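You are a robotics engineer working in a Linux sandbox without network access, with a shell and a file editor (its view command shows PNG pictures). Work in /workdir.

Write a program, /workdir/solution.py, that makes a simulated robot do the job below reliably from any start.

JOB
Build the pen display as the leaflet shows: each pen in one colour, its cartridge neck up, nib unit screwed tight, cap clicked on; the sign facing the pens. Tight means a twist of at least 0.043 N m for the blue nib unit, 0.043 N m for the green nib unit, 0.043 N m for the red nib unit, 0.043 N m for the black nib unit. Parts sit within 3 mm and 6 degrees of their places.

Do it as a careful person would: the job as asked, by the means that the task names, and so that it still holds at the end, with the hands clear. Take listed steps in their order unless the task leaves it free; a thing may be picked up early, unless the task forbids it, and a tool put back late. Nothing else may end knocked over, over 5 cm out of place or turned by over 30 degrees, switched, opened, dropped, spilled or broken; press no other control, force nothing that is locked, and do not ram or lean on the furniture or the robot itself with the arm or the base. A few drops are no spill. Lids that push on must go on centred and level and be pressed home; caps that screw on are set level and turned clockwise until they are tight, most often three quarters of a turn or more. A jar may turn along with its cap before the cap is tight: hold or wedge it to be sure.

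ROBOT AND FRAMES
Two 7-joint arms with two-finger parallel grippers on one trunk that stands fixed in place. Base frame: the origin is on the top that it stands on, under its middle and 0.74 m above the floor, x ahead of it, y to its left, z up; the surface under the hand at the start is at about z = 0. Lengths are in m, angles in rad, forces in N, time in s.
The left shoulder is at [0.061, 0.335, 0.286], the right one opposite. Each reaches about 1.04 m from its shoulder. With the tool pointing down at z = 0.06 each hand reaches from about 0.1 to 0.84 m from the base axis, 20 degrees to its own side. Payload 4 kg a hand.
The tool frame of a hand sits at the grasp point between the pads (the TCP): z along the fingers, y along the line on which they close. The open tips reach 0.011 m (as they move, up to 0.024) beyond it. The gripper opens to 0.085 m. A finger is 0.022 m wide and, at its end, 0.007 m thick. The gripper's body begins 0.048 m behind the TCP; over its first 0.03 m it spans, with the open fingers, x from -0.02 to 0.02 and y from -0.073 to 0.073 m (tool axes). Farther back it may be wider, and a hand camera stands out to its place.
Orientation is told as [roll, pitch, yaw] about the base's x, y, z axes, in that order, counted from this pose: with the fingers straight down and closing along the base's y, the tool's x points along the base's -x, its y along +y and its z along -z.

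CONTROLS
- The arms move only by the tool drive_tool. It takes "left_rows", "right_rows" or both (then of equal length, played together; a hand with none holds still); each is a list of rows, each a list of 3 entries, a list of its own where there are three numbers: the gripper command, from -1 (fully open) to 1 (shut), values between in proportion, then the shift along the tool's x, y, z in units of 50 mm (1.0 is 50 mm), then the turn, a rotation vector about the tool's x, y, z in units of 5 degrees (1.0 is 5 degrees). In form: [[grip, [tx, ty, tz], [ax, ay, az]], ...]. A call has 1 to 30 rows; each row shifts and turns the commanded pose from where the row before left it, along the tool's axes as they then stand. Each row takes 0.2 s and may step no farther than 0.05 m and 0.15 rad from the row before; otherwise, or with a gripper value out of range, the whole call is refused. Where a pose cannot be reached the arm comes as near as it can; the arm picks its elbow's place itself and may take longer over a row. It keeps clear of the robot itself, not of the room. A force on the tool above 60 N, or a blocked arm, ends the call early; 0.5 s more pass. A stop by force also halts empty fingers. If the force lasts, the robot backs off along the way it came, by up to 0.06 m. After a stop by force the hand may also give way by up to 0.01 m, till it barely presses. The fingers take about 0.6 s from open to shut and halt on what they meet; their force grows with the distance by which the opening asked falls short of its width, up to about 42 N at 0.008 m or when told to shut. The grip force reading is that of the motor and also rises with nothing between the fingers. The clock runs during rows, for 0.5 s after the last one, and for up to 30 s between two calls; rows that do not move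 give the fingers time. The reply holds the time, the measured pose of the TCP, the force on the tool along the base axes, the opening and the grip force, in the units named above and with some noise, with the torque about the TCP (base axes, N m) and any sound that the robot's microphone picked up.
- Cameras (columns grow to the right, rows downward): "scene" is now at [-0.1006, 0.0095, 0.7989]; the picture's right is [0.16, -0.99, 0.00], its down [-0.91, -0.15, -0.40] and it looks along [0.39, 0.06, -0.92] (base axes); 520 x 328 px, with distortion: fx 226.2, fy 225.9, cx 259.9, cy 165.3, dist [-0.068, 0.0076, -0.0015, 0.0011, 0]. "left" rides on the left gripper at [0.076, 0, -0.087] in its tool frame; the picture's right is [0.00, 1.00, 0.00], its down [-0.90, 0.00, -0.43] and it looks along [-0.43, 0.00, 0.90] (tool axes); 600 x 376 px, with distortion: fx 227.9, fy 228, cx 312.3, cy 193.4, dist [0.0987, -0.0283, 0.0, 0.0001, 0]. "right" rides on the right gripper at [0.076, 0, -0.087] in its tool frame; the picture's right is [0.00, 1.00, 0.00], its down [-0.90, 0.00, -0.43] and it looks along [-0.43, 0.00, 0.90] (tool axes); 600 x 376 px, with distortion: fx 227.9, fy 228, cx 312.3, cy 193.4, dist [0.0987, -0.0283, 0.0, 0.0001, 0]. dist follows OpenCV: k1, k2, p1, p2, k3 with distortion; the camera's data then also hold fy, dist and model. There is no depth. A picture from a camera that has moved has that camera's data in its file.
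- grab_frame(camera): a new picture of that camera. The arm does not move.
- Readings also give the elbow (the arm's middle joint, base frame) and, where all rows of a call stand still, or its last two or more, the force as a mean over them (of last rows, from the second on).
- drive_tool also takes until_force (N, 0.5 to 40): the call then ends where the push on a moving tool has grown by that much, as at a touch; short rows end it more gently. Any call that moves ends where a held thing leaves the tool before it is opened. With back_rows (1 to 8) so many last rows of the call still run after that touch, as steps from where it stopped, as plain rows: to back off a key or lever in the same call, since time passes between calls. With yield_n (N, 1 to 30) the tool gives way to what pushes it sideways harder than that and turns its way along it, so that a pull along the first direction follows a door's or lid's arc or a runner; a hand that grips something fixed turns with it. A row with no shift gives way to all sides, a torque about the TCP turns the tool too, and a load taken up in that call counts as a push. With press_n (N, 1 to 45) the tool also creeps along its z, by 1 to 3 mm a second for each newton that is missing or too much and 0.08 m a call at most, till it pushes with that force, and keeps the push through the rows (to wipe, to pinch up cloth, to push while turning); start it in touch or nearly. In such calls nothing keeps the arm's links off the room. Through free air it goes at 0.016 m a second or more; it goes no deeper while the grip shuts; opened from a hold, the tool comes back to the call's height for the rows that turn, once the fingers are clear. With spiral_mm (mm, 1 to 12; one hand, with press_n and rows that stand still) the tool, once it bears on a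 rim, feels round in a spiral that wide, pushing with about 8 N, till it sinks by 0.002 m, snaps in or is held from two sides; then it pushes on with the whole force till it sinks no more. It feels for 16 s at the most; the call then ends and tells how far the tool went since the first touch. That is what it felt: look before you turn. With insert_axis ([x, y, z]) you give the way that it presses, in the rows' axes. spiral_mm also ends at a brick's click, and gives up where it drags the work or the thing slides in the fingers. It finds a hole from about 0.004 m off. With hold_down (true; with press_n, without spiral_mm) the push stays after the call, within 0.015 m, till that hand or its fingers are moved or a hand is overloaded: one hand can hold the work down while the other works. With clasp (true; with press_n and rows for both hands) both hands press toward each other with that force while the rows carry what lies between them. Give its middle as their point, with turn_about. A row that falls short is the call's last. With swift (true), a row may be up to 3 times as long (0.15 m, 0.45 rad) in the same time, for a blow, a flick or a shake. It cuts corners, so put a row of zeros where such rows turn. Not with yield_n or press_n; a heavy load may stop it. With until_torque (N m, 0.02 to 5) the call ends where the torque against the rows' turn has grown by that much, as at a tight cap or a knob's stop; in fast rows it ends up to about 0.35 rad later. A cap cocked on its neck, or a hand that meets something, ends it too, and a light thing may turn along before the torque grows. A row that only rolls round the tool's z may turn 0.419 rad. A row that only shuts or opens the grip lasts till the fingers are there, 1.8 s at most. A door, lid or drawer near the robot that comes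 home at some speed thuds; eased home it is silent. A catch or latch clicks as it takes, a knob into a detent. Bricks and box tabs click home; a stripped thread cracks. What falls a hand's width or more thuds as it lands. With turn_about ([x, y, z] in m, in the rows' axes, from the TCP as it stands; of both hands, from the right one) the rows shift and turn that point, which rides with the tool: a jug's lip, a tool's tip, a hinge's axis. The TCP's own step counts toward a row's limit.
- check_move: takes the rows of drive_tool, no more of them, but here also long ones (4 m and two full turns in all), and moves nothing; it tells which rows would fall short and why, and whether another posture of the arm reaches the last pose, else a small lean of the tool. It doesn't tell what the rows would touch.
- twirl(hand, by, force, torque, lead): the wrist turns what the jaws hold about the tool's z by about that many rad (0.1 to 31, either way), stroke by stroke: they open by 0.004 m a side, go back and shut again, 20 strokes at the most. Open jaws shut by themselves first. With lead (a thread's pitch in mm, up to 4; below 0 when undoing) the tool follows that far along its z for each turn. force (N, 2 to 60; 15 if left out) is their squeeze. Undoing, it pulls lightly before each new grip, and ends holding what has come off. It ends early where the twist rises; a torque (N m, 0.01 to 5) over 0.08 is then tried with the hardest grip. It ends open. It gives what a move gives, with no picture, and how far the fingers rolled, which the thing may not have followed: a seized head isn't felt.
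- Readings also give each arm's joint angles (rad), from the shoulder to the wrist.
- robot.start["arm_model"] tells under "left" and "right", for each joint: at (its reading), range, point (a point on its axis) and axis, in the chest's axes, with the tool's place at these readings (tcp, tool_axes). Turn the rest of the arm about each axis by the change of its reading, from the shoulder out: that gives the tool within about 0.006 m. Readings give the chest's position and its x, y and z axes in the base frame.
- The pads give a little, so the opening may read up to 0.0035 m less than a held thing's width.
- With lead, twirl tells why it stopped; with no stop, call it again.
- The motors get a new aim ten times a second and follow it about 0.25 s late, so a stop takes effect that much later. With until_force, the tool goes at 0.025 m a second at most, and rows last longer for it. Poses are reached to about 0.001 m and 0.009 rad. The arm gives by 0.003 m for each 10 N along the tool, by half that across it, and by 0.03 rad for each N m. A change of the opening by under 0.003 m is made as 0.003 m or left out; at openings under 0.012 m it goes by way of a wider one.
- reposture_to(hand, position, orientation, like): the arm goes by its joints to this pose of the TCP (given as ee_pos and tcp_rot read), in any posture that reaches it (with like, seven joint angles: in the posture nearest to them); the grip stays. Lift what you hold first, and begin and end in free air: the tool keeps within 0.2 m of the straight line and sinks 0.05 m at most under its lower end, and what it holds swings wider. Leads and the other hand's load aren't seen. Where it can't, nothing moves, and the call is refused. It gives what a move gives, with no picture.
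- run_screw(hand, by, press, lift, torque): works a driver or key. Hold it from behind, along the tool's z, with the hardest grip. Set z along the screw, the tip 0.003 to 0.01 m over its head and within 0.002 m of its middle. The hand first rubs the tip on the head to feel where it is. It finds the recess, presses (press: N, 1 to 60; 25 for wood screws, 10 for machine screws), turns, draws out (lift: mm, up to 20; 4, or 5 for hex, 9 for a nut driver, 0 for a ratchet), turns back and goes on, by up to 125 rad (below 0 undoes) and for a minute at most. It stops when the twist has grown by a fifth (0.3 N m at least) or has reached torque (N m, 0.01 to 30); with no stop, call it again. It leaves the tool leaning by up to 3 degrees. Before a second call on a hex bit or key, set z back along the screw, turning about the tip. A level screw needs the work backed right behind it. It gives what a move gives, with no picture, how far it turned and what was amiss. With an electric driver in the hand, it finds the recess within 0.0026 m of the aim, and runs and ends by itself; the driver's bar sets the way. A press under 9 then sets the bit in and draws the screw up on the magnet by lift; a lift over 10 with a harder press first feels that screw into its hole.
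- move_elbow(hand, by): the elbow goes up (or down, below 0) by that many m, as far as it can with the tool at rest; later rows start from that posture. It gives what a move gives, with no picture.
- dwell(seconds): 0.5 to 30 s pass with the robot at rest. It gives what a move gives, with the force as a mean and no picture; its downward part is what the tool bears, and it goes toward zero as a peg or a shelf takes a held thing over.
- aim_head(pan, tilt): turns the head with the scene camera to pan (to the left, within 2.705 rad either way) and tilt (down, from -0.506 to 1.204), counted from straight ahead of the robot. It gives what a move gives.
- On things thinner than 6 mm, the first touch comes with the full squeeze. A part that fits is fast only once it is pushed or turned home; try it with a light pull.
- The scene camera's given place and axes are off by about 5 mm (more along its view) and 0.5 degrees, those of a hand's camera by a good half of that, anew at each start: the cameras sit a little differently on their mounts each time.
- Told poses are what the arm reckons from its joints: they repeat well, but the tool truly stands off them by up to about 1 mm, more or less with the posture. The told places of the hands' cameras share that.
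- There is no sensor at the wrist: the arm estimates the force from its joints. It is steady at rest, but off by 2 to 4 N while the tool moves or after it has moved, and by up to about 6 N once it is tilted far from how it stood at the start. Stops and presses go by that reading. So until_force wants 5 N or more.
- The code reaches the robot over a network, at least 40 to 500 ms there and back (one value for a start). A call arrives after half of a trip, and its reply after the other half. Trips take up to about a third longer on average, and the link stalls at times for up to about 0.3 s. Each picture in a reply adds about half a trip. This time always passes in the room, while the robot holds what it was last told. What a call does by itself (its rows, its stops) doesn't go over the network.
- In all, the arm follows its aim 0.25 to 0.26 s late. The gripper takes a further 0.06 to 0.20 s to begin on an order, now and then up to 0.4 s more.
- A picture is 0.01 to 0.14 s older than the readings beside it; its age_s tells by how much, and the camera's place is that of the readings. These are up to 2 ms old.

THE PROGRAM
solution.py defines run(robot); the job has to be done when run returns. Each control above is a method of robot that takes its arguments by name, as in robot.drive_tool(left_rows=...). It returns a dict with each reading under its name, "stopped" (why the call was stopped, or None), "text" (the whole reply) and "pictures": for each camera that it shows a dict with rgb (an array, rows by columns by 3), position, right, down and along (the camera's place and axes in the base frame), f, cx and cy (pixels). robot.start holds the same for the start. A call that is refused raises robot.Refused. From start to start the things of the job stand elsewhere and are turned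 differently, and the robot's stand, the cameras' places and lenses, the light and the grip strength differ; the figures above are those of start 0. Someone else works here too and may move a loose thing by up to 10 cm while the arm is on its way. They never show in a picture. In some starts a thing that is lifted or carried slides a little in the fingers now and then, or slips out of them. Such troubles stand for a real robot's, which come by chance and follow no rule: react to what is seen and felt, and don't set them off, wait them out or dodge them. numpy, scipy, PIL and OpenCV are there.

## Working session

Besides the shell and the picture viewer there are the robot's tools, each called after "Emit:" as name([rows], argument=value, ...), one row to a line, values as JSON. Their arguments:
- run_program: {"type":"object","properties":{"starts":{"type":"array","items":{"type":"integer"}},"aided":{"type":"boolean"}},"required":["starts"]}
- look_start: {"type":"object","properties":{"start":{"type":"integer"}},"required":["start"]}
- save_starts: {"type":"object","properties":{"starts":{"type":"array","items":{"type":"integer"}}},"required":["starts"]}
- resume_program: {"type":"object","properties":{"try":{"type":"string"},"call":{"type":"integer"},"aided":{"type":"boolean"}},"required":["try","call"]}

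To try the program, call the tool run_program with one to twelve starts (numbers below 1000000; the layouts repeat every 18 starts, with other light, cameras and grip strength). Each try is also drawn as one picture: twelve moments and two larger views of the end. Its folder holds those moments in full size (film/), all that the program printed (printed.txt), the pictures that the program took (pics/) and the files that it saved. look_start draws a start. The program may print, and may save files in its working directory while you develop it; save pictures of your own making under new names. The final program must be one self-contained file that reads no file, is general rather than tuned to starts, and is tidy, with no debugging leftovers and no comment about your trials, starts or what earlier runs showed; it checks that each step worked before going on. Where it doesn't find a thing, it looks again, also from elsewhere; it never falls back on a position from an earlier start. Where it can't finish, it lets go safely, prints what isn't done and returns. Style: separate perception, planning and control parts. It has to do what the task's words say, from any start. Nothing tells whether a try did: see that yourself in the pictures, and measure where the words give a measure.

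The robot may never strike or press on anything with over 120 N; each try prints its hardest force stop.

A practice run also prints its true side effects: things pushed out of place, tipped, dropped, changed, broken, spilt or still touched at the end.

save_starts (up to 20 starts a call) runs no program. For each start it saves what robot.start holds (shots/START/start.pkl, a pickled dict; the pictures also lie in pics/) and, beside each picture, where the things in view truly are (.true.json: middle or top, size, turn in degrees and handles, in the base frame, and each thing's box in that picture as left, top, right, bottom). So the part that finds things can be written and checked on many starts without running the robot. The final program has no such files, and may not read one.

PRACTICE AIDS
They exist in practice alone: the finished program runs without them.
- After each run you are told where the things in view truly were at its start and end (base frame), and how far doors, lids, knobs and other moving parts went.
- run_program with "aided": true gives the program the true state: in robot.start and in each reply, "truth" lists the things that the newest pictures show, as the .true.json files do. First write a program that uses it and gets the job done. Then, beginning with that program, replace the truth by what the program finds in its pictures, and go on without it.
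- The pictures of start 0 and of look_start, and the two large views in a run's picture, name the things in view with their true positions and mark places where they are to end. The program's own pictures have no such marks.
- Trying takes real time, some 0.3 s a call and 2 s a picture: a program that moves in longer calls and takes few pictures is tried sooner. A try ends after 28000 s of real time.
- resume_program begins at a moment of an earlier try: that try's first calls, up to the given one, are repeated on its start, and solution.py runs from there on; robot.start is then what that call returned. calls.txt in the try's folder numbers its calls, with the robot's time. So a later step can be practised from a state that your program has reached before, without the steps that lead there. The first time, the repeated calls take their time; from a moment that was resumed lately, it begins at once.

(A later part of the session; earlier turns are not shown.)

```bash
cd /workdir; cat dev/src/24_parts.py dev/src/28_scene.py
```

```text
def evidence(views, shape, pose, others=(), least_seen=0.5):
    """How clearly the pictures show a shape's edges at a pose, each with the right colour inside; up to 1."""
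    total, weight, whole = 0.0, 0.0, 1e-6
    for view in views:
        eye = transform(inverse(pose), view.eye)
        pixel = np.linalg.norm(eye - shape.centre) / view.focal[0]
        points, across, inner, outer = shape.outline(eye, 0.7 * pixel)
        seen = view.sees(transform(pose, points), others)
        pixels = view.project(transform(pose, [points - 1.2 * pixel * across, points + 1.2 * pixel * across]))
        for material in set(inner):
            for beyond in set(outer[inner == material]):
                group = (inner == material) & (outer == beyond)
                inside, outside = sample(view.likeness(material), pixels[:, group & seen])
                size = np.sqrt(group.sum())
                total += softened(inside - outside).sum() / size
                weight, whole = weight + len(inside) / size, whole + size
    return float(total / max(weight, least_seen * whole))


def resemblance(views, kind, colour, ends, axes, reach):
    """A quick estimate of the evidence for a part in many placements, given by their lower ends and axes."""
    def step(material, inside, outside):
        inner, outer = sample(view.likeness(material or colour), view.project(np.array([inside, outside])))
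        return softened(inner - outer)

    def surface(height, angle, margin=0.0):
        radius = np.maximum(kind.radius(height) + margin, 0)
        return ends + height * axes + radius * (np.cos(angle) * front + np.sin(angle) * side)

    total = 0
    for view in views:
        toward = view.eye - ends - kind.length / 2 * axes
        side = unit(np.cross(axes, toward))
        front = np.cross(side, axes)
        gap = max(reach, 1.1 * np.linalg.norm(toward[0]) / view.focal[0])
        rising = np.sum(toward * axes, axis=1, keepdims=True) > 0
        score, weight = 0, 0
        for low, high, _, _, material in kind.profile:
            heights = (low + midpoints(high - low, 9) * (high - low))[:, None, None] * MM
            sides = np.array([step(material, surface(heights, angle, -gap), surface(heights, angle, gap))
                              for angle in (-np.pi / 2, np.pi / 2)])
            share = np.sqrt(high - low) * (2 if material and colour == 'black' else 1)
            score, weight = score + share * (sides.mean((0, 1)) + sides.min(0).mean(0)) / 2, weight + share
            if material:
                angles = np.array([-0.9, 0, 0.9])[:, None, None]
                inside = surface((low + high) / 2 * MM, angles)
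                for height in (low * MM - gap, high * MM + gap):
                    if 0 < height < kind.length:
                        steps = step(material, inside, surface(height, angles))
                        score, weight = score + 2.5 * (steps.mean(0) + steps.min(0)), weight + 5
        for height, sign, material in ((0, -1, kind.profile[0][4]), (kind.length - 1e-5, 1, kind.profile[-1][4])):
            rim = np.array([surface(height, angle + np.pi * (rising == (sign > 0))) for angle in (-0.7, 0, 0.7)])
            outward = sign * gap * unit(np.cross(toward, side))
            score, weight = score + 3 * step(material, rim - outward, rim + outward).mean(0), weight + 3
        total = total + score / weight
    return total / len(views)


def colour_spots(views, colour, others, count=8):
    """The places low over the table where the pictures agree on a small patch of a colour, the clearest first."""
    heights = np.array([7, 14, 21, 30, 42, 56]) * MM
    totals, weights = [0] * len(heights), [0.4] * len(heights)
    for view in views:
        for layer, height in enumerate(heights):
            pixels = view.project(map_points(height))
            seen, level = sample(view.open_mask, pixels), sample(view.likeness(colour), pixels)
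            level = cv2.GaussianBlur(np.where(seen, np.maximum(level, 0.15 * level), 2), (0, 0), 0.8)
            patches = cv2.morphologyEx(level, cv2.MORPH_TOPHAT, np.ones((15, 15)))
            totals[layer], weights[layer] = totals[layer] + seen * np.minimum(patches, 0.6), weights[layer] + seen
    maps = np.array([cv2.GaussianBlur(total / weight, (0, 0), 1.5) for total, weight in zip(totals, weights)])
    cells = np.argwhere((maps == ndimage.maximum_filter(maps, (11, 9, 9))) & (maps > 0.04))
    spots = np.c_[MAP_X[cells[:, 1]], MAP_Y[cells[:, 2]], heights[cells[:, 0]]][np.argsort(-maps[tuple(cells.T)])]
    for thing in others:
        spots = spots[thing.clearance(spots) > (-6 * MM if thing.shape is BOARD else 4 * MM if thing.kind else 1 * MM)]
    return spots[:count]


def views_of_spot(views, spot, others, count=5):
    """The nearest views that show a place and its surroundings."""
    around = spot + np.array([0 * X, X, -X, Y, -Y]) * 0.02
    clear = [view for view in views if view.sees(around).all() and view.sees(spot[None], others, 0)[0]]
    return sorted(clear, key=lambda view: np.linalg.norm(view.eye - spot))[:count]


def directions(tilts, yaws):
    return np.stack(np.broadcast_arrays(np.sin(tilts) * np.cos(yaws), np.sin(tilts) * np.sin(yaws), np.cos(tilts)), -1)


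class Ground:
    """The heights of the table and of the furniture on it around a spot."""

    def __init__(self, spot, things):
        self.corner = spot[:2] - 0.08
        cells = np.stack(np.meshgrid(np.arange(80), np.arange(80)), -1).reshape(-1, 2)
        points, eye = np.c_[self.corner + cells * 2 * MM, np.zeros(len(cells))], spot * [1, 1, 0] + 10 * Z
        shares = [thing.shape.cast(*(transform(inverse(thing.pose), p) for p in (eye, points)))[1]
                  for thing in things if thing.shape in (STAND, RACK, BOARD)]
        self.heights = np.float32(10 * (1 - np.min(shares + [np.ones(len(cells))], axis=0))).reshape(80, 80)

    def lowest(self, kind, places, tilts, yaws):
        """The height of a part's middle where it is let down, at each of these places and in these directions."""
        along, down = directions(tilts, yaws), directions(tilts + np.pi / 2, yaws)
        heights = np.unique(np.r_[np.linspace(0, kind.length, 6), [section[1] * MM for section in kind.profile]] - 1e-5)
        rims = np.array([(height - kind.length / 2) * along + kind.radius(height) * down for height in heights])
        return (sample(self.heights, (places + rims[..., :2] - self.corner) / (2 * MM)) - rims[..., 2]).max(0)

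    def resting(self, kind, places, yaws):
        """The tilt at which a part comes to lie at each place, and the height of its middle."""
        tilts = np.arange(63, 127, 4.5) * DEG
        heights = self.lowest(kind, places, tilts[:, None], yaws)
        return tilts[heights.argmin(0)], heights.min(0)


def guesses(kind, spot, ground, random):
    """Placements to begin a search with, lying, upright and leaning: rows of x, y, yaw, tilt and lift."""
    yaws, along, across = np.mgrid[0:2 * np.pi:10 * DEG, -0.4:0.41:0.07, -3:4].reshape(3, -1)
    places = spot[:2] + (along * kind.length * np.array([np.cos(yaws), np.sin(yaws)])
                         + across * 3.3 * MM * np.array([-np.sin(yaws), np.cos(yaws)])).T
    lying = np.c_[places, yaws, ground.resting(kind, places, yaws)[0], 0 * yaws]
    upright = np.mgrid[-7:8, -7:8, 0:3, :1, :1].reshape(5, -1).T * [2.5 * MM, 2.5 * MM, 120 * DEG, 0, 0]
    upright[:, :2] += spot[:2]
    leaning = random.permutation(lying)[:400] + random.normal(0, [0, 0, 0, 30 * DEG, 6 * MM], (400, 5))
    return np.vstack([lying, upright, leaning])


def placements(views, kind, colour, spot, ground):
    """A few different poses of a part near a spot, with their scores, from a random search that favours rest."""
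    random = np.random.default_rng(0)
    tries = guesses(kind, spot, ground, random)
    for spread, reach, families in ((2, 3.5, 24), (1.6, 2.7, 16), (1.2, 2, 10), (0.8, 1.6, 6), (0.5, 1.3, 4), (0, 1.2, 4)):
        places, yaws, tilts, lifts = tries[:, :2], tries[:, 2], tries[:, 3], np.abs(tries[:, 4])
        axes, heights = directions(tilts, yaws), ground.lowest(kind, places, tilts, yaws) + lifts
        ends = np.c_[places, heights] - kind.length / 2 * axes
        unrest = np.minimum(np.abs(heights - ground.resting(kind, places, yaws)[1]), lifts + 0.03 * np.abs(tilts))
        scores = resemblance(views, kind, colour, ends, axes, reach * MM) - 0.15 * np.tanh(unrest / (8 * MM))
        left, best = np.argsort(-scores), []
        while len(left) and len(best) < families:
            best.append(left[0])
            apart = [np.linalg.norm(end[left] - end[left[0]], axis=1) for end in (ends, ends + kind.length * axes)]
            left = left[np.maximum(*apart) > 6 * MM]
        best = list(dict.fromkeys(best + [np.argmax(scores - np.abs(tilts))]))
        if scores[best[0]] < 0.1:
            break
        children = np.repeat(tries[best], 400 // len(best), axis=0)
        noise = random.normal(0, spread, children.shape) * [MM, MM, 3 * DEG, 1.5 * DEG, 0.4 * MM]
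        tries = np.vstack([tries[best], children + noise])
    return [(pose_along(ends[i], axes[i], heading(yaws[i] + np.pi / 2)), float(scores[i])) for i in best]


LYING, STANDING, LEANING_IN_HOLE = slack(2, 1, 4, 6), slack(2, 0.7, 0.3, 1), slack(2, 1, 3, 6)
FAINT, DISTINCT, CLEAR = 0.25, 0.4, 0.5


def colour_lead(views, part, pose, others):
    """By how much the middle of a pen part looks more like its own colour than like that of any other pen."""
    heights = [low + share * (high - low) for low, high, *_, material in part.kind.profile if not material
               for share in midpoints(high - low, 3)]
    points = transform(pose, np.outer(heights, Z) * MM)
    seen = np.vstack([sample(view.image, view.project(points[view.sees(points, others, 0)])) for view in views])
    if not len(seen):
        return 0.0
    leads = {colour: 0.06 if colour == 'black' else np.percentile(likeness(seen, colour), 65) for colour in PENS}
    return leads.pop(part.colour) - max(leads.values())


def weighed(views, part, pose, sigmas, others, reaches=(2, 1.5)):
    """A pose of a part fitted to the pictures, and a score up to 1 for how clearly it is seen there."""
    pose = fit(views, part.shape, pose, sigmas, others, reaches)[0]
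    lead = colour_lead(views, part, pose, others) if part.colour in PENS else 0
    doubt = lead * (2 if part.kind in (BARREL, CARTRIDGE) else 5)
    return pose, float(evidence(views, part.shape, pose, others) * np.clip(1 + doubt, 0.4, 1))


def match_part(views, part, spot, others):
    """The best pose for a loose part near a spot, and its score."""
    options = placements(views, part.kind, part.colour, spot, Ground(spot, others))
    matches = [(options[0][0], 0.0)]
    for pose, rough in options:
        upright = axis(pose)[2] > np.cos(12 * DEG)
        if rough > max(0.1, options[0][1] - (0.3 if upright else 0.15)):
            start = shift(origin(pose) + (axis(pose) - Z) * part.kind.length / 2) if upright else pose
            pose, score = weighed(views, part, start, STANDING if upright else LYING, others)
            matches.append((pose, score if upright else min(score + 0.1, 0.7 * score + 0.3 * rough)))
    return max(matches, key=lambda match: match[1])


def match_leaning(views, part, upright, others):
    """The best pose for a part that leans in a hole of the rack, given how it would stand there, and its score."""
    axes = directions(*np.mgrid[3:22:2, 0:360:10].reshape(2, -1) * DEG)
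    ends = origin(upright) + (Z - axes) * (RACK_TOP - RACK_FLOOR) / 2
    best = resemblance(views, part.kind, part.colour, ends, axes, 2 * MM).argmax()
    return max((weighed(views, part, pose_along(ends[best], axes[best], heading(yaw * DEG)), LEANING_IN_HOLE, others)
                for yaw in (0, 20, 40)), key=lambda match: match[1])


def overlap(thing, pose, other, other_pose):
    """Whether two parts, or two pieces of furniture, would run through each other at these poses."""
    if thing.kind is None:
        outlines = (np.float32(transform(place, rectangle(*np.c_[shape.low, shape.high][:2].ravel(), 0))[:, :2] / MM)
                    for shape, place in ((thing.shape, pose), (other.shape, other_pose)))
        return cv2.intersectConvexConvex(*outlines)[0] * MM ** 2 > 0.002
    core = transform(pose, np.outer(np.linspace(0.1, 0.9, 9), thing.kind.length * Z))
    return other.shape.clearance(transform(inverse(other_pose), core)).min() < 1 * MM


def share_out(options, least):
    """The best choice among the matches of several things in which no two overlap and each has a least score."""
    lists = [[(None, least, None)] + sorted(matches, key=lambda match: -match[1])[:4] for matches in options.values()]
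    for choice in sorted(itertools.product(*lists), key=lambda choice: -sum(match[1] for match in choice)):
        found = {thing: match for thing, match in zip(options, choice) if match[0] is not None}
        if not any(overlap(a, found[a][0], b, found[b][0]) for a, b in itertools.combinations(found, 2)):
            return found
    return {}


FACING_ROBOT = np.arange(-130, -49, 2) * DEG
LEAST_MATCH = {STAND: 0.36, LEAFLET: 0.45, RACK: 0.45, BOARD: 0.4, TRAY: 0.12}
ANY_HEIGHT, IN_HOLE, LEANING_IN_SEAT = slack(8, 4, 0.3, 3), slack(0.6, 0.2, 0.4, 1), slack(2, 1, 3, 1)


class Scene:
    """What is known of the things on the table. A part that the stand carries is in its place in the display."""

    def __init__(self):
        self.stand, self.leaflet, self.rack, self.board, self.tray = self.furniture = [
            Thing('stand', STAND), Thing('leaflet', LEAFLET), Thing('rack', RACK), Thing('peg board', BOARD),
            Thing('tray', TRAY)]
        self.parts = [Thing(f'{colour} {kind.name}', kind.shape(colour), kind=kind, colour=colour)
                      for kind in LEAFLET_STEPS for colour in kind.colours]
        self.things = self.furniture + self.parts + [Thing('mast', MAST, np.eye(4))]
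        self.delivered = set()
        self.doubts = {part: [] for part in self.parts}

    def known(self, *besides):
        return [thing for thing in self.things if thing.place is not None and thing not in besides]

    def loose(self):
        """The parts that are known to lie or stand about."""
        return [part for part in self.parts if part.place is not None and part.carrier is None]

    def part(self, kind, colour):
        return next(part for part in self.parts if part.kind is kind and part.colour == colour)

    def seat(self, part):
        """Where a part belongs. A pen is built up on its barrel, as that stands in its hole."""
        if part.kind in (CARTRIDGE, NIB, CAP):
            barrel = self.part(BARREL, part.colour)
            foot = barrel.pose if barrel.carrier is self.stand else self.seat(barrel)
            return foot @ shift(Z * (part.kind.seat - STAND_FLOOR))
        if part.kind is SIGN:
            return self.stand.pose @ shift(SIGN_SLOT + STAND_FLOOR * Z) @ turn(-90 * DEG * Z)
        return self.stand.pose @ shift({**PEN_HOLES, **INK_WELLS}[part.colour] + STAND_FLOOR * Z)

    def find_furniture(self, things, views):
        """Looks for pieces of furniture anywhere in the views, or near where they were; True if all are found."""
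        options, others = {}, [other for other in self.known(*things) if other in self.furniture]
        for thing in things:
            yaws = np.arange(0, 360, 3) * DEG if thing is self.stand else FACING_ROBOT
            options[thing] = [(pose, score - LEAST_MATCH[thing.shape], None)
                              for pose, score in match_marks(views, thing.shape, yaws, 12)
                              if (thing.place is None or distance(pose, thing.pose) < 0.16)
                              and not any(overlap(thing, pose, other, other.pose) for other in others)]
        found = share_out(options, 0)
        for thing, (pose, *_) in found.items():
            note('furniture', thing.name, _[0], origin(pose) / MM, yaw_of(pose) / DEG)  # DEV
            thing.put(fit(views, thing.shape, pose, ON_TABLE, self.known(thing))[0])
        return len(found) == len(things)

    def follow(self, thing, views):
        """Corrects the pose of a piece of furniture by new views; False if they don't show it."""
        others, sigmas = self.known(thing), ANY_HEIGHT if thing is self.stand else ON_TABLE
        level = on_table(thing.pose)
        pose, agreeing = fit(views, thing.shape, level, sigmas, others, (5, 3, 2, 1.5, 1.5))
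        if agreeing < 0.5 and self.find_furniture([thing], views):
            pose, agreeing = fit(views, thing.shape, thing.pose, sigmas, others)
        note('follow', thing.name, agreeing, (origin(pose) - origin(level)) / MM)  # DEV
        if agreeing >= 0.5:
            thing.put(pose)
        return agreeing >= 0.5

    def follow_barrel(self, colour, view):
        """Corrects how a barrel stands in its hole."""
        barrel = self.part(BARREL, colour)
        pose, agreeing = fit([view], barrel.shape, self.seat(barrel), IN_HOLE, self.known(barrel), (2.5, 1.5, 1.5))
        note('barrel', agreeing, (transform(pose, 0.086 * Z) - transform(self.seat(barrel), 0.086 * Z)) / MM)  # DEV
        barrel.put(pose if agreeing > 0.5 else self.seat(barrel), self.stand)

    def calibrate(self, mount, views):
        """Calibrates a camera on the stand, as seen from near and from afar; False unless enough views agree."""
        others = self.known(self.stand)
        for reaches in ((10, 8, 6, 4, 2.5, 1.5, 1.5), (4, 2.5, 1.5, 1.5)):
            expected, sightings = on_table(self.stand.pose), {}
            for view in views:
                if view.mount is mount and view.sees(transform(expected, STAND.edges[0]), others).mean() > 0.55:
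                    seen, agreeing = fit([view], STAND, expected, slack(8, 6, 0.4, 3), others, reaches)
                    if agreeing > 0.7:
                        sightings[view] = sighting(view, seen, expected, others)
            correction, pose, agreeing = reconcile(mount, expected, sightings)
            note('calibrate', len(sightings), agreeing, origin(correction) / MM, rotation_of(correction) / DEG)  # DEV
            if agreeing < 4:
                return False
            mount.correction, mount.calibrated = correction, True
            self.stand.put(pose)
        return True

    def usual_places(self, part):
        """The poses in which such a part is kept, or was last put, each with what carries it there."""
        on_rack = {SIGN: [shift(RACK_SLOT + RACK_FLOOR * Z) @ turn(side * 90 * DEG * Z) for side in (-1, 1)],
                   BARREL: [shift(hole + RACK_FLOOR * Z) for hole in ROWS[0]],
                   CARTRIDGE: [shift(hole + RACK_FLOOR * Z) for hole in ROWS[1]]}
        places = [(self.rack.pose @ place, self.rack) for place in on_rack.get(part.kind, ())]
        if part.kind is CAP:
            places += [(self.board.pose @ shift(peg + BOARD_TOP * Z), None) for row in ROWS for peg in row]
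        if part in self.delivered:
            places.append((self.seat(part), self.stand))
        return places

    def usual_matches(self, part, views, others):
        """How well the views show a part in each of its usual places: pose, score and carrier."""
        for pose, carrier in self.usual_places(part):
            near = views_of_spot(views, transform(pose, part.kind.length * Z), others)
            if len(near) > 1 and not any(overlap(part, pose, other, other.pose) for other in others
                                         if other.kind and other.carrier is not self.stand):
                yield *weighed(near, part, pose, STANDING, others, (3, 2, 1.5)), carrier
                if carrier is self.rack and part.kind is not SIGN and part.last_seen is not None:
                    yield *match_leaning(near, part, pose, others), carrier

    def credible(self, part, pose, score, carrier=None):
        """A match, marked down where the part was sought in vain and where print or a hole would mimic it."""
        centre = transform(pose, part.shape.centre)
        printed = self.leaflet.clearance(centre[None])[0] < centre[2] / 2
        hole = not carrier and axis(pose)[2] > 0.9 and self.stand.clearance(origin(pose)[None] - 5 * MM * Z)[0] < 0
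        in_vain = sum(np.linalg.norm(centre - place) < 12 * MM for place in self.doubts[part])
        return pose, score - 0.06 * in_vain - 0.3 * (printed or hole), carrier

    def doubt(self, part):
        """Forgets where a part is, and notes that it wasn't to be had there."""
        part.put(None)
        self.doubts[part].append(part.last_seen)

    def find(self, parts, views, anywhere=True):
        """Looks for parts in their usual places and, if asked, all over. Black comes last: shadows mimic it."""
        for part in parts:
            part.put(None)
        for colour in (*INKS, *SIGN.colours, *PENS):
            others = self.known()
            options = {part: [self.credible(part, *match) for match in self.usual_matches(part, views, others)]
                       for part in parts if part.colour == colour}
            found = share_out(options, FAINT)
            for spot in self.spots(views, colour) if anywhere and options and SIGN.colours != (colour,) else ():
                if len(found) == len(options) and min(match[1] for match in found.values()) > CLEAR:
                    break
                near = views_of_spot(views, spot, others)
                for part, matches in options.items() if len(near) > 1 else ():
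                    matches.append(self.credible(part, *match_part(near, part, spot, others)))
                found = share_out(options, FAINT)
            for part, (pose, score, carrier) in found.items():
                note('found', part.name, score, part_error(part, pose))  # DEV
                part.put(pose, carrier)

    def spots(self, views, colour):
        if colour != 'black':
            return colour_spots(views, colour, self.known(), 8)
        black, gold = (colour_spots(views, name, self.known(), 16) for name in ('black', 'gold'))
        return np.vstack([black[:6], gold[:6], black[6:]])

    def confirm(self, part, views):
        """Corrects the pose of a part by near views; forgets it and gives False if the last one doesn't show it.

        A racked part counts as there while its rack is: seen from above, glints hide its colour. A single view
        can't tell depth, so it only serves to refine a pose.
        """
        others = self.known(part)
        if part.carrier:
            pose = fit(views, part.shape, part.pose, STANDING, others)[0]
            there = fit(views, RACK, self.rack.pose, ON_TABLE, self.known(self.rack), (1.5,))[1] > 0.7
            note('confirm', part.name, there, part_error(part, pose))  # DEV
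        else:
            pose, score = (match_part(views, part, part.centre, others) if len(views) > 1 else
                           weighed(views, part, part.pose, LYING, others, (4, 2.5, 1.5)))
            moved = np.linalg.norm(transform(pose, part.shape.centre) - part.centre) > 6 * MM
            shown = evidence(views[-1:], part.shape, pose, others, 0.3) > 0.15
            there = shown and score > (DISTINCT if moved else FAINT)
            note('confirm', part.name, len(views), score, there, part_error(part, pose))  # DEV
        if there:
            part.put(pose, part.carrier)
        else:
            self.doubt(part)
        return there

    def review(self, centre, views, besides, radius=0.09):
        """Brings up to date what lies around a place that the views show."""
        for thing in (self.stand, self.rack, self.board):
            if thing.place is not None and thing.clearance(centre[None])[0] < radius / 2:
                self.follow(thing, views)
        moved = []
        for part in self.loose():
            others = self.known(part)
            if part is not besides and np.linalg.norm(part.centre - centre) < radius and all(
                    view.sees(part.centre[None], others)[0] for view in views):
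                if weighed(views, part, part.pose, LYING, others)[1] < 0.2:
                    moved.append(part)
        self.find(moved, views)

    def shows_seated(self, part, views):
        """Whether the views show a part at its seat, where it may lean a little."""
        others = self.known(part)
        for lean in (0, 2.5, -2.5):
            start = self.seat(part) @ turn(Y * lean * DEG)
            pose = fit(views, part.shape, start, LEANING_IN_SEAT, others, (6, 4, 2.5, 1.5, 1.5))[0]
            note('seated', part.name, evidence(views, part.shape, pose, others, 0.25), origin(inverse(self.seat(part)) @ pose) / MM, angle_between(axis(pose), Z) / DEG)  # DEV
            if evidence(views, part.shape, pose, others, 0.25) > FAINT:
                return True
        return False


IN_FINGERS = np.array([3 * MM, 0.5 * MM, 3 * MM, 0.4 * DEG, 8 * DEG, 0.5 * DEG])
ACROSS_FINGERS = np.array([0.5 * MM, 2 * MM, 1 * MM, 4 * DEG, 0.5 * DEG, 0.5 * DEG])
PADS = 15 * MM * Z
SLIPS = sorted(((abs(x) / 200 + abs(z) / 300 + abs(pitch) / 400, np.array([x * MM, 0, z * MM, 0, pitch * DEG, 0]))
                for x in (0, 5, -5) for z in (0, 5, -5, 10, -10) for pitch in (0, 6, -6, 12, -12, 20, -20, 30, -30)),
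               key=lambda slip: slip[0])


def centred(place, kind):
    """A place in the fingers as their grip makes it: midway between the pads and, unless clearly askew, along them."""
    along = axis(place) if abs(axis(place)[1]) > 2.5 * DEG and not kind.flats else axis(place) * [1, 0, 1]
    length = (PADS - origin(place)) @ axis(place)
    pads = (origin(place) + length * axis(place)) * [1, 0, 1]
    return pose_along(pads - length * unit(along), along, place[:3, 0])


def fit_held(view, tool, part, sigmas, slips=SLIPS):
    """A part's place in the fingers and its score, from a view and the tool's pose. Slips are tried at their cost."""
    best = (part.place, -1.0)
    for cost, slip in slips:
        if best[1] > 0.65 - cost:
            break
        start = nudged(part.place, PADS, slip)
        place, agreeing = fit([view], part.shape, start, sigmas, (), (6, 4, 2.5, 1.5, 1.5), [tool])
        score = agreeing ** 2 if part.kind is SIGN else evidence([view], part.shape, tool @ place, least_seen=0.15)
        best = max(best, (place, score - cost), key=lambda match: match[1])
    return best


def confirm_held(part, view):
    """Corrects a part's sideways place in the fingers by the hand's own camera; False if it seems to have slid."""
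    tool = part.carrier.pose
    place = fit([view], part.shape, part.place, IN_FINGERS * [1, 2, 0.2, 3, 1, 1], (), (5, 3, 2, 1.5), [tool])[0]
    seen, expected = (view.project(transform(pose, part.shape.pieces[0].bottom)) for pose in (tool @ place, part.pose))
    across_end = seen[seen[:, 1].argmin()] + [[0, 1.5], [0, -1.5]]
    end = max(-np.diff(sample(view.likeness(material), across_end))[0] for material in part.shape.materials[:2])
    note('own view', softened(end), (seen - expected).mean(0), place_change(part.place, place))  # DEV
    if np.abs((seen - expected).mean(0)).max() > 3 or part.colour in PENS and softened(end) < 0.2:
        return False
    part.place = shift((origin(place) - origin(part.place)) * Y) @ part.place
    return True
```

```bash
cd /workdir; cat dev/src/40_kinematics.py dev/src/42_routes.py dev/src/50_control.py dev/src/52_eyes.py
```

```text
# ======================================================================================================
# Planning
# ======================================================================================================

class Arm:
    """The kinematics of one arm."""

    def __init__(self, model, chest):
        self.rest = np.array(model['at'])
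        self.low, self.high = np.array(model['range']).T
        self.points = np.array(model['point']) + chest
        self.axes = unit(model['axis'])
        self.skews = np.array([skew(direction) for direction in self.axes])
        tool_x, _, tool_z = model['tool_axes']
        self.tool = pose_along(np.array(model['tcp']) + chest, tool_z, tool_x)
        self.shoulder = self.points[1]
        self.upper, self.fore = np.linalg.norm(self.points[[3, 5]] - self.points[[1, 3]], axis=1)
        self.hand = np.linalg.norm(origin(self.tool) - self.points[5])
        self.nearest = np.sqrt(self.upper ** 2 + self.fore ** 2 + 2 * self.upper * self.fore * np.cos(self.high[3]))

    def forward(self, joints):
        """The tool's pose, and a point and the direction of each joint's axis."""
        angles = (joints - self.rest)[:, None, None]
        turns = np.eye(3) + np.sin(angles) * self.skews + (1 - np.cos(angles)) * self.skews @ self.skews
        steps = np.tile(np.eye(4), (7, 1, 1))
        steps[:, :3, :3] = turns
        steps[:, :3, 3] = self.points - np.einsum('nij,nj->ni', turns, self.points)
        frames = np.array(list(itertools.accumulate(steps, np.matmul)))
        points = np.einsum('nij,nj->ni', frames[:, :3, :3], self.points) + frames[:, :3, 3]
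        return frames[-1] @ self.tool, points, np.einsum('nij,nj->ni', frames[:, :3, :3], self.axes)

    def track(self, joints, goal):
        """The joints after a small move to the goal, made with the least joint motion; None if it falls short."""
        free = np.ones(7)
        for _ in range(8):
            tool, points, axes = self.forward(joints)
            error = np.r_[origin(goal) - origin(tool), np.cross(tool[:3, :3].T, goal[:3, :3].T).sum(0) / 2]
            if np.abs(error).max() < 0.5 * MM:
                return joints
            jacobian = np.vstack([np.cross(axes, origin(tool) - points).T, axes.T]) * free
            wanted = joints + jacobian.T @ np.linalg.solve(jacobian @ jacobian.T + 1e-6 * np.eye(6), error)
            joints = np.clip(wanted, self.low + 0.02, self.high - 0.02)
            free = free * (joints == wanted)
        return None

    def follow(self, joints, poses):
        """The joints at each pose of a path; None if the arm can't follow it."""
        postures = []
        for pose in poses:
            ahead = self.track(joints, pose)
            if ahead is None or np.abs(ahead - joints).max() > 0.6:
                return None
            postures.append(joints := ahead)
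        return postures

    def highest_elbow(self, wrist):
        reach = np.linalg.norm(wrist - self.shoulder)
        toward = (wrist - self.shoulder) / reach
        along = np.clip((self.upper ** 2 - self.fore ** 2 + reach ** 2) / (2 * reach), -self.upper, self.upper)
        return self.shoulder + along * toward + np.sqrt(self.upper ** 2 - along ** 2) * unit(Z - toward[2] * toward)

    def lean(self, joints):
        """The angle by which the elbow stands off its highest place."""
        _, points, _ = self.forward(joints)
        toward = points[5] - self.shoulder
        return angle_between(np.cross(toward, points[3] - self.shoulder), np.cross(toward, Z))

    def camera_room(self, tool, elbow):
        """How far the hand's camera stays beyond a safe distance from the arm's own base and upper arm."""
        corners = transform(tool, CAMERA_CORNERS)
        return min(distance_from_segment(corners, self.shoulder, end) for end in (elbow, self.shoulder - Z)) - 0.08

    def ease(self, tool):
        """How far a pose lies within the arm's reach with its elbow up, in metres; negative outside."""
        wrist = origin(tool) - self.hand * axis(tool)
        reach, elbow = np.linalg.norm(wrist - self.shoulder), self.highest_elbow(wrist)
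        over_base = min(np.hypot(*(wrist - self.shoulder * [1, side, 1])[:2]) for side in (1, -1))
        return min(reach - self.nearest - 0.015, self.upper + self.fore - 0.015 - reach, over_base - 0.14,
                   (self.high[5] - 0.12 - angle_between(wrist - elbow, axis(tool))) * 0.2, self.camera_room(tool, elbow))


def interpolate(start, goal, step=0.045, turn_step=0.14, winding=0):
    """Poses along a straight line; the tool's z swings the short way, and a winding adds a full roll about it."""
    tilt = swing(axis(start), axis(goal))
    roll = yaw_of(inverse(turn(tilt) @ start) @ goal) + 2 * np.pi * winding
    count = int(max(1, np.ceil(distance(start, goal) / step), np.ceil(np.hypot(np.linalg.norm(tilt), roll) / turn_step)))
    poses = []
    for part in np.arange(1, count + 1) / count:
        pose = turn(tilt * part) @ start @ turn(Z * roll * part)
        pose[:3, 3] = origin(start) + part * (origin(goal) - origin(start))
        poses.append(pose)
    return poses


def looking(eye, target, top):
    """The tool's pose that aims its camera from the eye at the target, the picture's top toward a direction."""
    along = np.asarray(target, float) - eye
    return pose_along(eye, along, np.cross(along, top)) @ inverse(CAMERA_IN_TOOL)


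MARGIN = 12 * MM
TRAVEL_FLOOR = 80 * MM


@functools.cache
def tool_points(gap_mm, fine):
    """Points all over the gripper and the wrist, in the tool's frame; if fine, they lie densely on the fingers."""
    fingers = gripper(gap_mm).hull(3 * MM) if fine else np.zeros((0, 3))
    return np.vstack([fingers[fingers[:, 2] > -10 * MM], gripper(gap_mm).hull(14 * MM), WRIST.hull(25 * MM)])


def swept(poses, points):
    return np.vstack([transform(pose, points) for pose in poses])


def clearances(points, things, reach):
    """The distance of each point from the nearest thing, but no more than the reach."""
    low, high, room = points.min(0), points.max(0), np.full(len(points), reach)
    for thing in things:
        centre = thing.centre
        if np.linalg.norm(centre - np.clip(centre, low, high)) < thing.shape.radius + reach:
            local = transform(inverse(thing.pose), points)
            near = np.all((local > thing.shape.low - reach) & (local < thing.shape.high + reach), axis=1)
            room[near] = np.minimum(room[near], thing.shape.clearance(local[near]))
    return room


def clearance(points, things, reach):
    return clearances(points, things, reach).min()


def arm_things(hand):
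    """A hand's gripper and arm as obstacles."""
    shoulder, elbow, wrist = hand.arm.forward(hand.joints)[1][[1, 3, 5]]
    return [Thing('gripper', gripper(round(hand.gap / MM)), hand.pose), Thing('wrist', WRIST, hand.pose),
            *(Thing('limb', LIMB, pose_along(a, b - a, X + Y))
              for a, b in ((shoulder, shoulder - Z), (shoulder, elbow), (elbow, wrist)))]


def ways(start, goal, home):
    """Paths between two poses, the shortest first: straight, over the top, or by the arm's home, each way round."""
    paths = []
    for winding in (0, 1, -1):
        paths.append(interpolate(start, goal, winding=winding))
        for height in (0.15, 0.2, 0.26, 0.33):
            top, over = (shift(Z * max(0, height - origin(pose)[2])) @ pose for pose in (start, goal))
            if distance(start, top) + distance(goal, over) > 0.015:
                paths.append(joined(start, top) + interpolate(top, over, winding=winding) + joined(over, goal))
        for there in (0, 1, -1):
            paths.append(joined(start, top) + interpolate(top, home, winding=there)
                         + interpolate(home, over, winding=winding) + joined(over, goal))
    return sorted(paths, key=len)


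def joined(start, goal):
    return interpolate(start, goal, 0.04) if distance(start, goal) > 1 * MM else []


def arm_is_clear(arm, postures, things):
    """Whether the forearm keeps off the things, and the camera off its own arm, in all these postures.

    The robot itself keeps its elbows off the mast.
    """
    reached = [arm.forward(joints)[:2] for joints in postures[::-2]]
    forearm = np.vstack([np.linspace(points[3], points[5], 6) for _, points in reached])
    return (clearance(forearm, [thing for thing in things if thing.shape is not MAST], 0.07) == 0.07
            and min(arm.camera_room(tool, points[3]) for tool, points in reached) > -10 * MM)


def plan_route(hand, goal, then, things):
    """The poses of a free way to a goal from which the arm can go on through some more poses; None without one."""
    start, things = hand.pose, things + arm_things(hand.other)
    body = tool_points(round(hand.gap / MM), False)
    if hand.held:
        body = np.vstack([body, transform(hand.held.place, hand.held.shape.hull(14 * MM))])
    if clearance(transform(goal, body), things, MARGIN) < MARGIN:
        return None
    onward = [pose for a, b in zip([goal, *then], then) for pose in interpolate(a, b)]
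    best, least = None, np.inf
    for path in ways(start, goal, hand.home):
        if len(path) > least:
            break
        dense = [pose for a, b in zip([start] + path, path) for pose in interpolate(a, b, 0.024, 0.1)]
        rising = [np.abs(pose - start)[:2].max() < 1e-6 and pose[2, 3] > start[2, 3] for pose in dense]
        dense = dense[rising.index(False) if False in rising else -1:]
        midway = [pose for pose in dense if min(np.hypot(*(pose - end)[:2, 3]) for end in (start, goal)) > 0.04]
        if midway and swept(midway, body)[:, 2].min() < TRAVEL_FLOOR:
            continue
        postures = hand.arm.follow(hand.joints, path + onward)
        if postures is None or clearance(swept(dense, body), things, MARGIN) < MARGIN * 0.8:
            continue
        strain = np.abs(postures[len(path) - 1][[0, 2, 4]]).max()
        cost = len(path) + 20 * max(hand.arm.lean(postures[-1]) - 0.3, 0) + 25 * max(strain - 1.3, 0)
        if cost < least and arm_is_clear(hand.arm, postures, things) and hand.can_follow(path + onward):
            best, least = path, cost
    return best


def awkwardness(hand, tool):
    """A rough cost of going to a pose; infinite where the arm can't take it with its elbow up."""
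    outward = origin(tool) - hand.arm.hand * axis(tool) - hand.arm.shoulder
    roll = angle_between(outward * [1, 1, 0], tool[:3, 0] * [1, 1, 0])
    if hand.arm.ease(tool) < 0 or roll > 165 * DEG:
        return np.inf
    return (0.4 * np.linalg.norm(rotation_of(inverse(hand.pose) @ tool)) + 1.5 * max(roll - 120 * DEG, 0)
            + 20 * max(0.04 - hand.arm.ease(tool), 0))


def outlooks(hand, target, things, height, seen_from=()):
    """Poses from which a hand's camera sees a place from above, from another side than before; the best first."""
    options = []
    for side, lean, more in itertools.product(np.arange(0, 360, 30) * DEG, (0.07, 0.02, 0.14), (0, 0.05, 0.1)):
        eye = target + lean * heading(side) + (height + more) * Z
        tool = looking(eye, target, heading(side))
        hidden = any(thing.hides(eye, target[None] + 0.01 * Z, 0)[0] for thing in things
                     if thing.clearance(target[None])[0] > 5 * MM)
        alike = max((0.1 - np.linalg.norm((eye - other)[:2]) for other in seen_from), default=0)
        cost = awkwardness(hand, tool) + 20 * more + max(10 * (0.07 - lean), 30 * (lean - 0.07))
        options.append((cost + 3 * hidden + 50 * max(alike, 0), tool))
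    return [tool for cost, tool in sorted(options, key=lambda option: option[0]) if cost < np.inf]


# ======================================================================================================
# Control
# ======================================================================================================

TOOL_DOWN = np.diag([-1.0, 1, -1])
EMPTY_GAP = 1.2 * MM
ELBOW_UP = [0, 0.3, 0, 1.7, 0, 1.1, 0]


class Setback(Exception):
    """A step didn't work out. What is known is up to date, and the work can be taken up again from there."""


class Hand:
    """One arm with its gripper and camera: its readings and its elementary moves."""

    def __init__(self, robot, readings, name):
        self.robot, self.readings, self.name = robot, readings, name
        self.side = 1 if name == 'left' else -1
        self.arm = Arm(readings['arm_model'][name], np.array(readings['chest position']))
        self.home = pose_along([0.33, self.side * 0.3, 0.36], -Z, X)
        self.parking = pose_along([0.27, self.side * 0.56, 0.36], -Z, heading(self.side * 30 * DEG))
        self.mount, self.command, self.held, self.other, self.heard = Mount(), -1.0, None, None, ''

    @property
    def pose(self):
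        pose = shift(self.readings[self.name + '_ee_pos'])
        pose[:3, :3] = Rotation.from_euler('xyz', self.readings[self.name + '_tcp_rot']).as_matrix() @ TOOL_DOWN
        return pose

    @property
    def joints(self):
        return np.array(self.readings[self.name + '_joint angles'])

    @property
    def gap(self):
        return float(np.clip(self.readings[self.name + '_finger_gap'], 0, OPEN_GAP))

    def call(self, control, **arguments):
        """Calls the robot, and notices if a part has left either hand meanwhile."""
        reply = getattr(self.robot, control)(**arguments)
        self.readings.update(reply)
        self.heard += str(reply.get('heard', ''))
        note_reply(self, control, reply)  # DEV
        for hand in (self, self.other):
            if hand.held and hand.gap < EMPTY_GAP:
                part, hand.held = hand.held, None
                part.put(None)
                raise Setback(f'the {part.name} slipped out of the fingers')
        return reply

    def drive(self, rows, **options):
        return self.call('drive_tool', **{self.name + '_rows': rows}, **options)

    def rows(self, poses):
        steps = [inverse(a) @ b for a, b in zip(poses, poses[1:])]
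        return [[self.command, (origin(step) / 0.05).tolist(), (rotation_of(step) / (5 * DEG)).tolist()] for step in steps]

    def can_follow(self, poses):
        """Asks the robot whether the arm would reach all of these poses in turn."""
        poses = [self.pose] + poses[::-int(np.ceil(len(poses) / 30))][::-1]
        try:
            text = self.robot.check_move(**{self.name + '_rows': self.rows(poses)})['text']
        except self.robot.Refused:
            return False
        if 'fall short' in text: note('  ! check', text[:170])  # DEV
        return 'fall short' not in text

    def move(self, poses, **options):
        """Drives through the poses; gives the reason if the move was stopped on the way."""
        rows = self.rows([self.pose] + poses)
        for first in range(0, len(rows), 30):
            if stopped := self.drive(rows[first:first + 30], **options)['stopped']:
                return stopped
        return None

    def line(self, goal, step=0.03, **options):
        return self.move(interpolate(self.pose, goal, step), **options)

    def off(self, goal):
        """How far the tool stands off a pose, a degree counting as a millimetre."""
        return max(distance(self.pose, goal), np.linalg.norm(rotation_of(inverse(goal) @ self.pose)) / DEG * MM)

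    def above(self, pose):
        return origin(self.pose)[2] - origin(pose)[2]

    def settle(self, goal, way=-Z):
        """Comes up to a pose nearby in ever shorter moves the same way, which keeps the joints' friction the same."""
        start = self.pose
        for back, within in ((22 * MM, 6 * MM), (11 * MM, 6 * MM), (4 * MM, 6 * MM), (0, 3 * MM)):
            stop = shift(-way * back) @ goal
            if self.line(stop, 0.02, **({'until_force': 15} if back < 10 * MM else {})):
                self.line(shift(-way * 40 * MM) @ self.pose)
                raise Setback(f'the {self.name} hand met something')
            note('   settle', (origin(self.pose) - origin(goal) + way * back) / MM, rotation_of(self.pose @ inverse(goal)) / DEG)  # DEV
            if self.off(stop) > within:
                self.move(interpolate(self.pose, shift(-way * (22 * MM - back)) @ self.pose))
                self.line(start)
                raise Setback(f'the {self.name} hand fell short')

    def feel(self, goal, force=6):
        """Goes slowly toward a pose; True if it touched something on the way."""
        return bool(self.line(goal, 2.5 * MM, until_force=force))

    def rise(self, height):
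        self.line(shift(Z * height) @ self.pose, 0.02)

    def withdraw(self, length=STAND_OFF):
        self.line(self.pose @ shift(-Z * length), 0.02)

    def wait(self, rows, **options):
        return self.drive([[self.command, [0, 0, 0], [0, 0, 0]]] * rows, **options)

    def open(self, gap):
        """Lets go of whatever the hand holds and sets its opening; at zero it grips."""
        self.held, command = None, float(np.clip(1 - 2 * gap / OPEN_GAP, -1, 1))
        if command != self.command:
            self.command = command
            self.wait(1)

    def view(self):
        self.call('dwell', seconds=0.5)
        picture = self.robot.grab_frame(camera=self.name)['pictures'][self.name]
        return View(picture, self.mount, [(hand.pose, hand.gap) for hand in (self, self.other)])

    def travel(self, goal, things, then=()):
        """Goes to a pose on a way that is free of the things; False if there is none."""
        route = plan_route(self, goal, list(then), things)
        if route is None:
            return False
        if self.move(route) or self.off(goal) > 10 * MM:
            self.go_home()
            raise Setback(f'the {self.name} arm did not get where it was sent')
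        if self.arm.lean(self.joints) > 0.5:
            self.call('move_elbow', hand=self.name, by=0.3)
        return True

    def reposture(self, pose):
        """Brings the arm by its joints to a pose in free air, in its usual posture; False if that is refused."""
        orientation = Rotation.from_matrix(pose[:3, :3] @ TOOL_DOWN).as_euler('xyz')
        try:
            self.call('reposture_to', hand=self.name, position=origin(pose).tolist(),
                      orientation=orientation.tolist(), like=ELBOW_UP)
        except self.robot.Refused:
            return False
        return True

    def go_home(self):
        """Brings the arm back to its usual place and posture, high over the table."""
        self.rise(max(0.3 - origin(self.pose)[2], 0.02))
        if not self.reposture(self.home):
            self.line(pose_along(origin(self.home), -Z, self.pose[:3, 0] + 0.1 * X))


UNSEEN = Thing('whatever stands on the table', Shape([box((0, 800), (-800, 800), (0, 115), 'grey')]), np.eye(4))
OVERVIEW = {'left': ((0.34, 0.4), (0.34, 0.2), (0.34, 0.2), (0.3, 0), (0.3, 0)),
            'right': ((0.3, -0.45), (0.3, -0.25), (0.46, -0.45), (0.34, -0.25), (0.3, -0.05), (0.3, -0.05))}
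AHEAD = {'left': (0.25, 0.05), 'right': (-0.15, -0.45)}
OVER_STAND = np.array([(0.04, 0, 0), (-0.04, 0, 0), (0, 0.03, 0), (0, -0.03, 0)])
AROUND_BOARD = np.c_[[(0.11, 0.07), (0.11, -0.07), (0, -0.09), (-0.11, -0.07), (-0.11, 0.07), (0, 0.09)], np.zeros(6)]
SWEEP = ((0.3, -0.2), (0.3, -0.45), (0.3, 0.05), (0.3, 0.3), (0.45, -0.1), (0.15, -0.1), (0.35, 0.5))


class Lookout:
    """Moves the hands about the table and looks through their cameras, to keep the scene up to date."""

    def __init__(self, robot):
        readings = dict(robot.start)
        self.hands = self.left, self.right = [Hand(robot, readings, name) for name in ('left', 'right')]
        self.left.other, self.right.other = self.right, self.left
        self.scene, self.board_home = Scene(), None

    def reach(self, hand, goal, then=()):
        unseen = [UNSEEN] if self.scene.part(SIGN, 'teal').last_seen is None else []
        return hand.travel(goal, self.scene.known(hand.held) + unseen, then)

    def park(self, hand):
        """Takes a hand out of the other's way."""
        if distance(hand.pose, hand.parking) > 0.03 and not self.reach(hand, hand.parking):
            hand.withdraw(0.05)
            if not self.reach(hand, hand.parking):
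                hand.go_home()
                self.reach(hand, hand.parking)
        if not hand.held:
            hand.open(OPEN_GAP)

    def regroup(self):
        """Parks both hands and takes the strain out of the arms' postures."""
        for hand in sorted(self.hands, key=lambda hand: bool(hand.held)):
            self.park(hand)
            if distance(hand.pose, hand.parking) < 0.03:
                hand.reposture(hand.parking)

    def look(self, hand, targets, height, seen_from=()):
        """Views of places from a height above them, each from another side; those out of reach are left out."""
        self.park(hand.other)
        views, sides = [], list(seen_from)
        for target in targets:
            target = np.r_[target, 0][:3]
            options = outlooks(hand, target, self.scene.known(hand.held), height, [target + side for side in sides[-3:]])
            if any(self.reach(hand, tool) for tool in options[:16]):
                views.append(hand.view())
                sides.append(views[-1].eye - target)
        return views

    def nearest_hand(self, place):
        """The empty hand that can best look at a place."""
        return min(self.hands, key=lambda hand: bool(hand.held) - hand.side * place[1] + 0.2 * distance(hand.pose, shift(
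            np.r_[place[:2], 0.2])))

    def survey(self):
        """Finds the furniture, calibrates both cameras on the stand and finds the parts."""
        scene, views = self.scene, []
        for hand in self.hands:
            hand.line(shift([0.38, origin(hand.pose)[1], 0.36]) @ shift(-origin(hand.pose)) @ hand.pose, 0.045)
        for hand in self.hands:
            views += self.look(hand, OVERVIEW[hand.name], 0.34)
            views += [hand.view() for y in AHEAD[hand.name] if self.reach(hand, looking([0.4, y, 0.42], [0.48, y, 0], X))]
        if not scene.find_furniture([scene.stand, scene.leaflet], views):
            raise Setback('the stand and the leaflet were not both seen')
        for hand in (self.right, self.left):
            for _ in range(3):
                views += self.look(hand, transform(scene.stand.pose, OVER_STAND), 0.23)
                scene.find_furniture([scene.stand], views[-2:])
                if scene.calibrate(hand.mount, views):
                    break
        if not scene.find_furniture([scene.rack, scene.board], views):
            raise Setback('the rack and the peg board were not both seen')
        scene.find_furniture([scene.leaflet, scene.tray], views)
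        views += self.look(self.left, [scene.rack.centre] * 3, 0.23)
        scene.follow(scene.rack, views[-3:])
        scene.find([part for part in scene.parts if part.kind in (BARREL, CARTRIDGE, SIGN)], views, anywhere=False)
        close = self.look(self.right, transform(scene.board.pose, AROUND_BOARD), 0.21)
        for thing in (scene.stand, scene.board, scene.tray):
            if thing.place is not None:
                scene.follow(thing, close)
        scene.find([part for part in scene.parts if part.place is None], views + close)
        self.board_home = scene.board.pose

    def recover_stand(self):
        """Looks for the stand after it wasn't seen where it had been."""
        stand = self.scene.stand
        self.scene.follow(stand, self.look(self.nearest_hand(stand.centre), [stand.centre] * 2, 0.3))

    def look_around(self, place):
        """Looks at a bit of the table from several sides, for the parts that are missing or have moved."""
        views, nearest = [], self.nearest_hand(place)
        for hand in (nearest, nearest.other):
            if len(views) < 3 and not hand.held:
                hand.open(OPEN_GAP)
                views += self.look(hand, np.add(place[:2], [(0, 0), (0, 0.04), (0, -0.04), (0, 0)]), 0.23)
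        if views:
            self.scene.review(np.r_[place[:2], 0], views, None, 0.15)
            self.scene.find([part for part in self.scene.parts if part.place is None], views)

    def search(self, part):
        """Looks for a part where it was last seen, then all over the table; False if it isn't found."""
        places = [] if part.last_seen is None else [part.last_seen[:2]]
        for place in places + sorted(SWEEP, key=lambda place: np.linalg.norm(place - places[0]) if places else 0):
            self.look_around(place)
            if part.place is not None:
                return True
        self.scene.doubts[part].clear()
        return False

    def look_across(self, hand):
        """Measures with the other camera, looking across the fingers, how a part sits in a hand; gives the view."""
        part, viewer = hand.held, hand.other
        self.park(viewer)
        if not self.reach(hand, showing(hand)):
            raise Setback(f'the {part.name} could not be held out')
        target = transform(part.pose, Z * min(part.kind.top_grip, part.kind.length * 0.8) / 2)
        eyes = [target + unit([0, -hand.side, 1]) * (part.shape.high[1] + away) for away in (0.16, 0.18, 0.21)]
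        if not any(self.reach(viewer, looking(eye, target, top)) for eye in eyes for top in (X, X + Z)):
            raise Setback(f'the {part.name} could not be looked at')
        view = viewer.view()
        place, score = fit_held(view, hand.pose, part, IN_FINGERS)
        note('inspect', part.name, score, place_change(part.place, place), part_error(part, hand.pose @ place))  # DEV
        if score > FAINT:
            part.place = centred(place, part.kind)
        elif part.kind is not SIGN:
            raise Setback(f'the {part.name} was not made out in the fingers')
        return view

    def inspect(self, hand):
        """Measures how a part sits upright in a hand, looking across the fingers and then along them.

        In the second view the fingers centre the part, so it shows by how much the two arms disagree.
        """
        part, first, tool = hand.held, self.look_across(hand), hand.pose
        if part.kind is SIGN or not self.reach(hand, tool @ turn(-Z * np.sign(tool[2, 1]) * 90 * DEG)):
            return
        seen, score = fit_held(hand.other.view(), hand.pose, part, ACROSS_FINGERS, SLIPS[:1])
        place = centred(seen, part.kind)
        note('inspect2', score, place_change(place, seen), place_change(part.place, place))  # DEV
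        if score > FAINT and distance(seen, place) < 3 * MM:
            part.place, disagreement = place, shift(origin(hand.pose @ seen) - origin(hand.pose @ place))
            part.place = centred(fit_held(first, disagreement @ tool, part, IN_FINGERS, SLIPS[:1])[0], part.kind)
```

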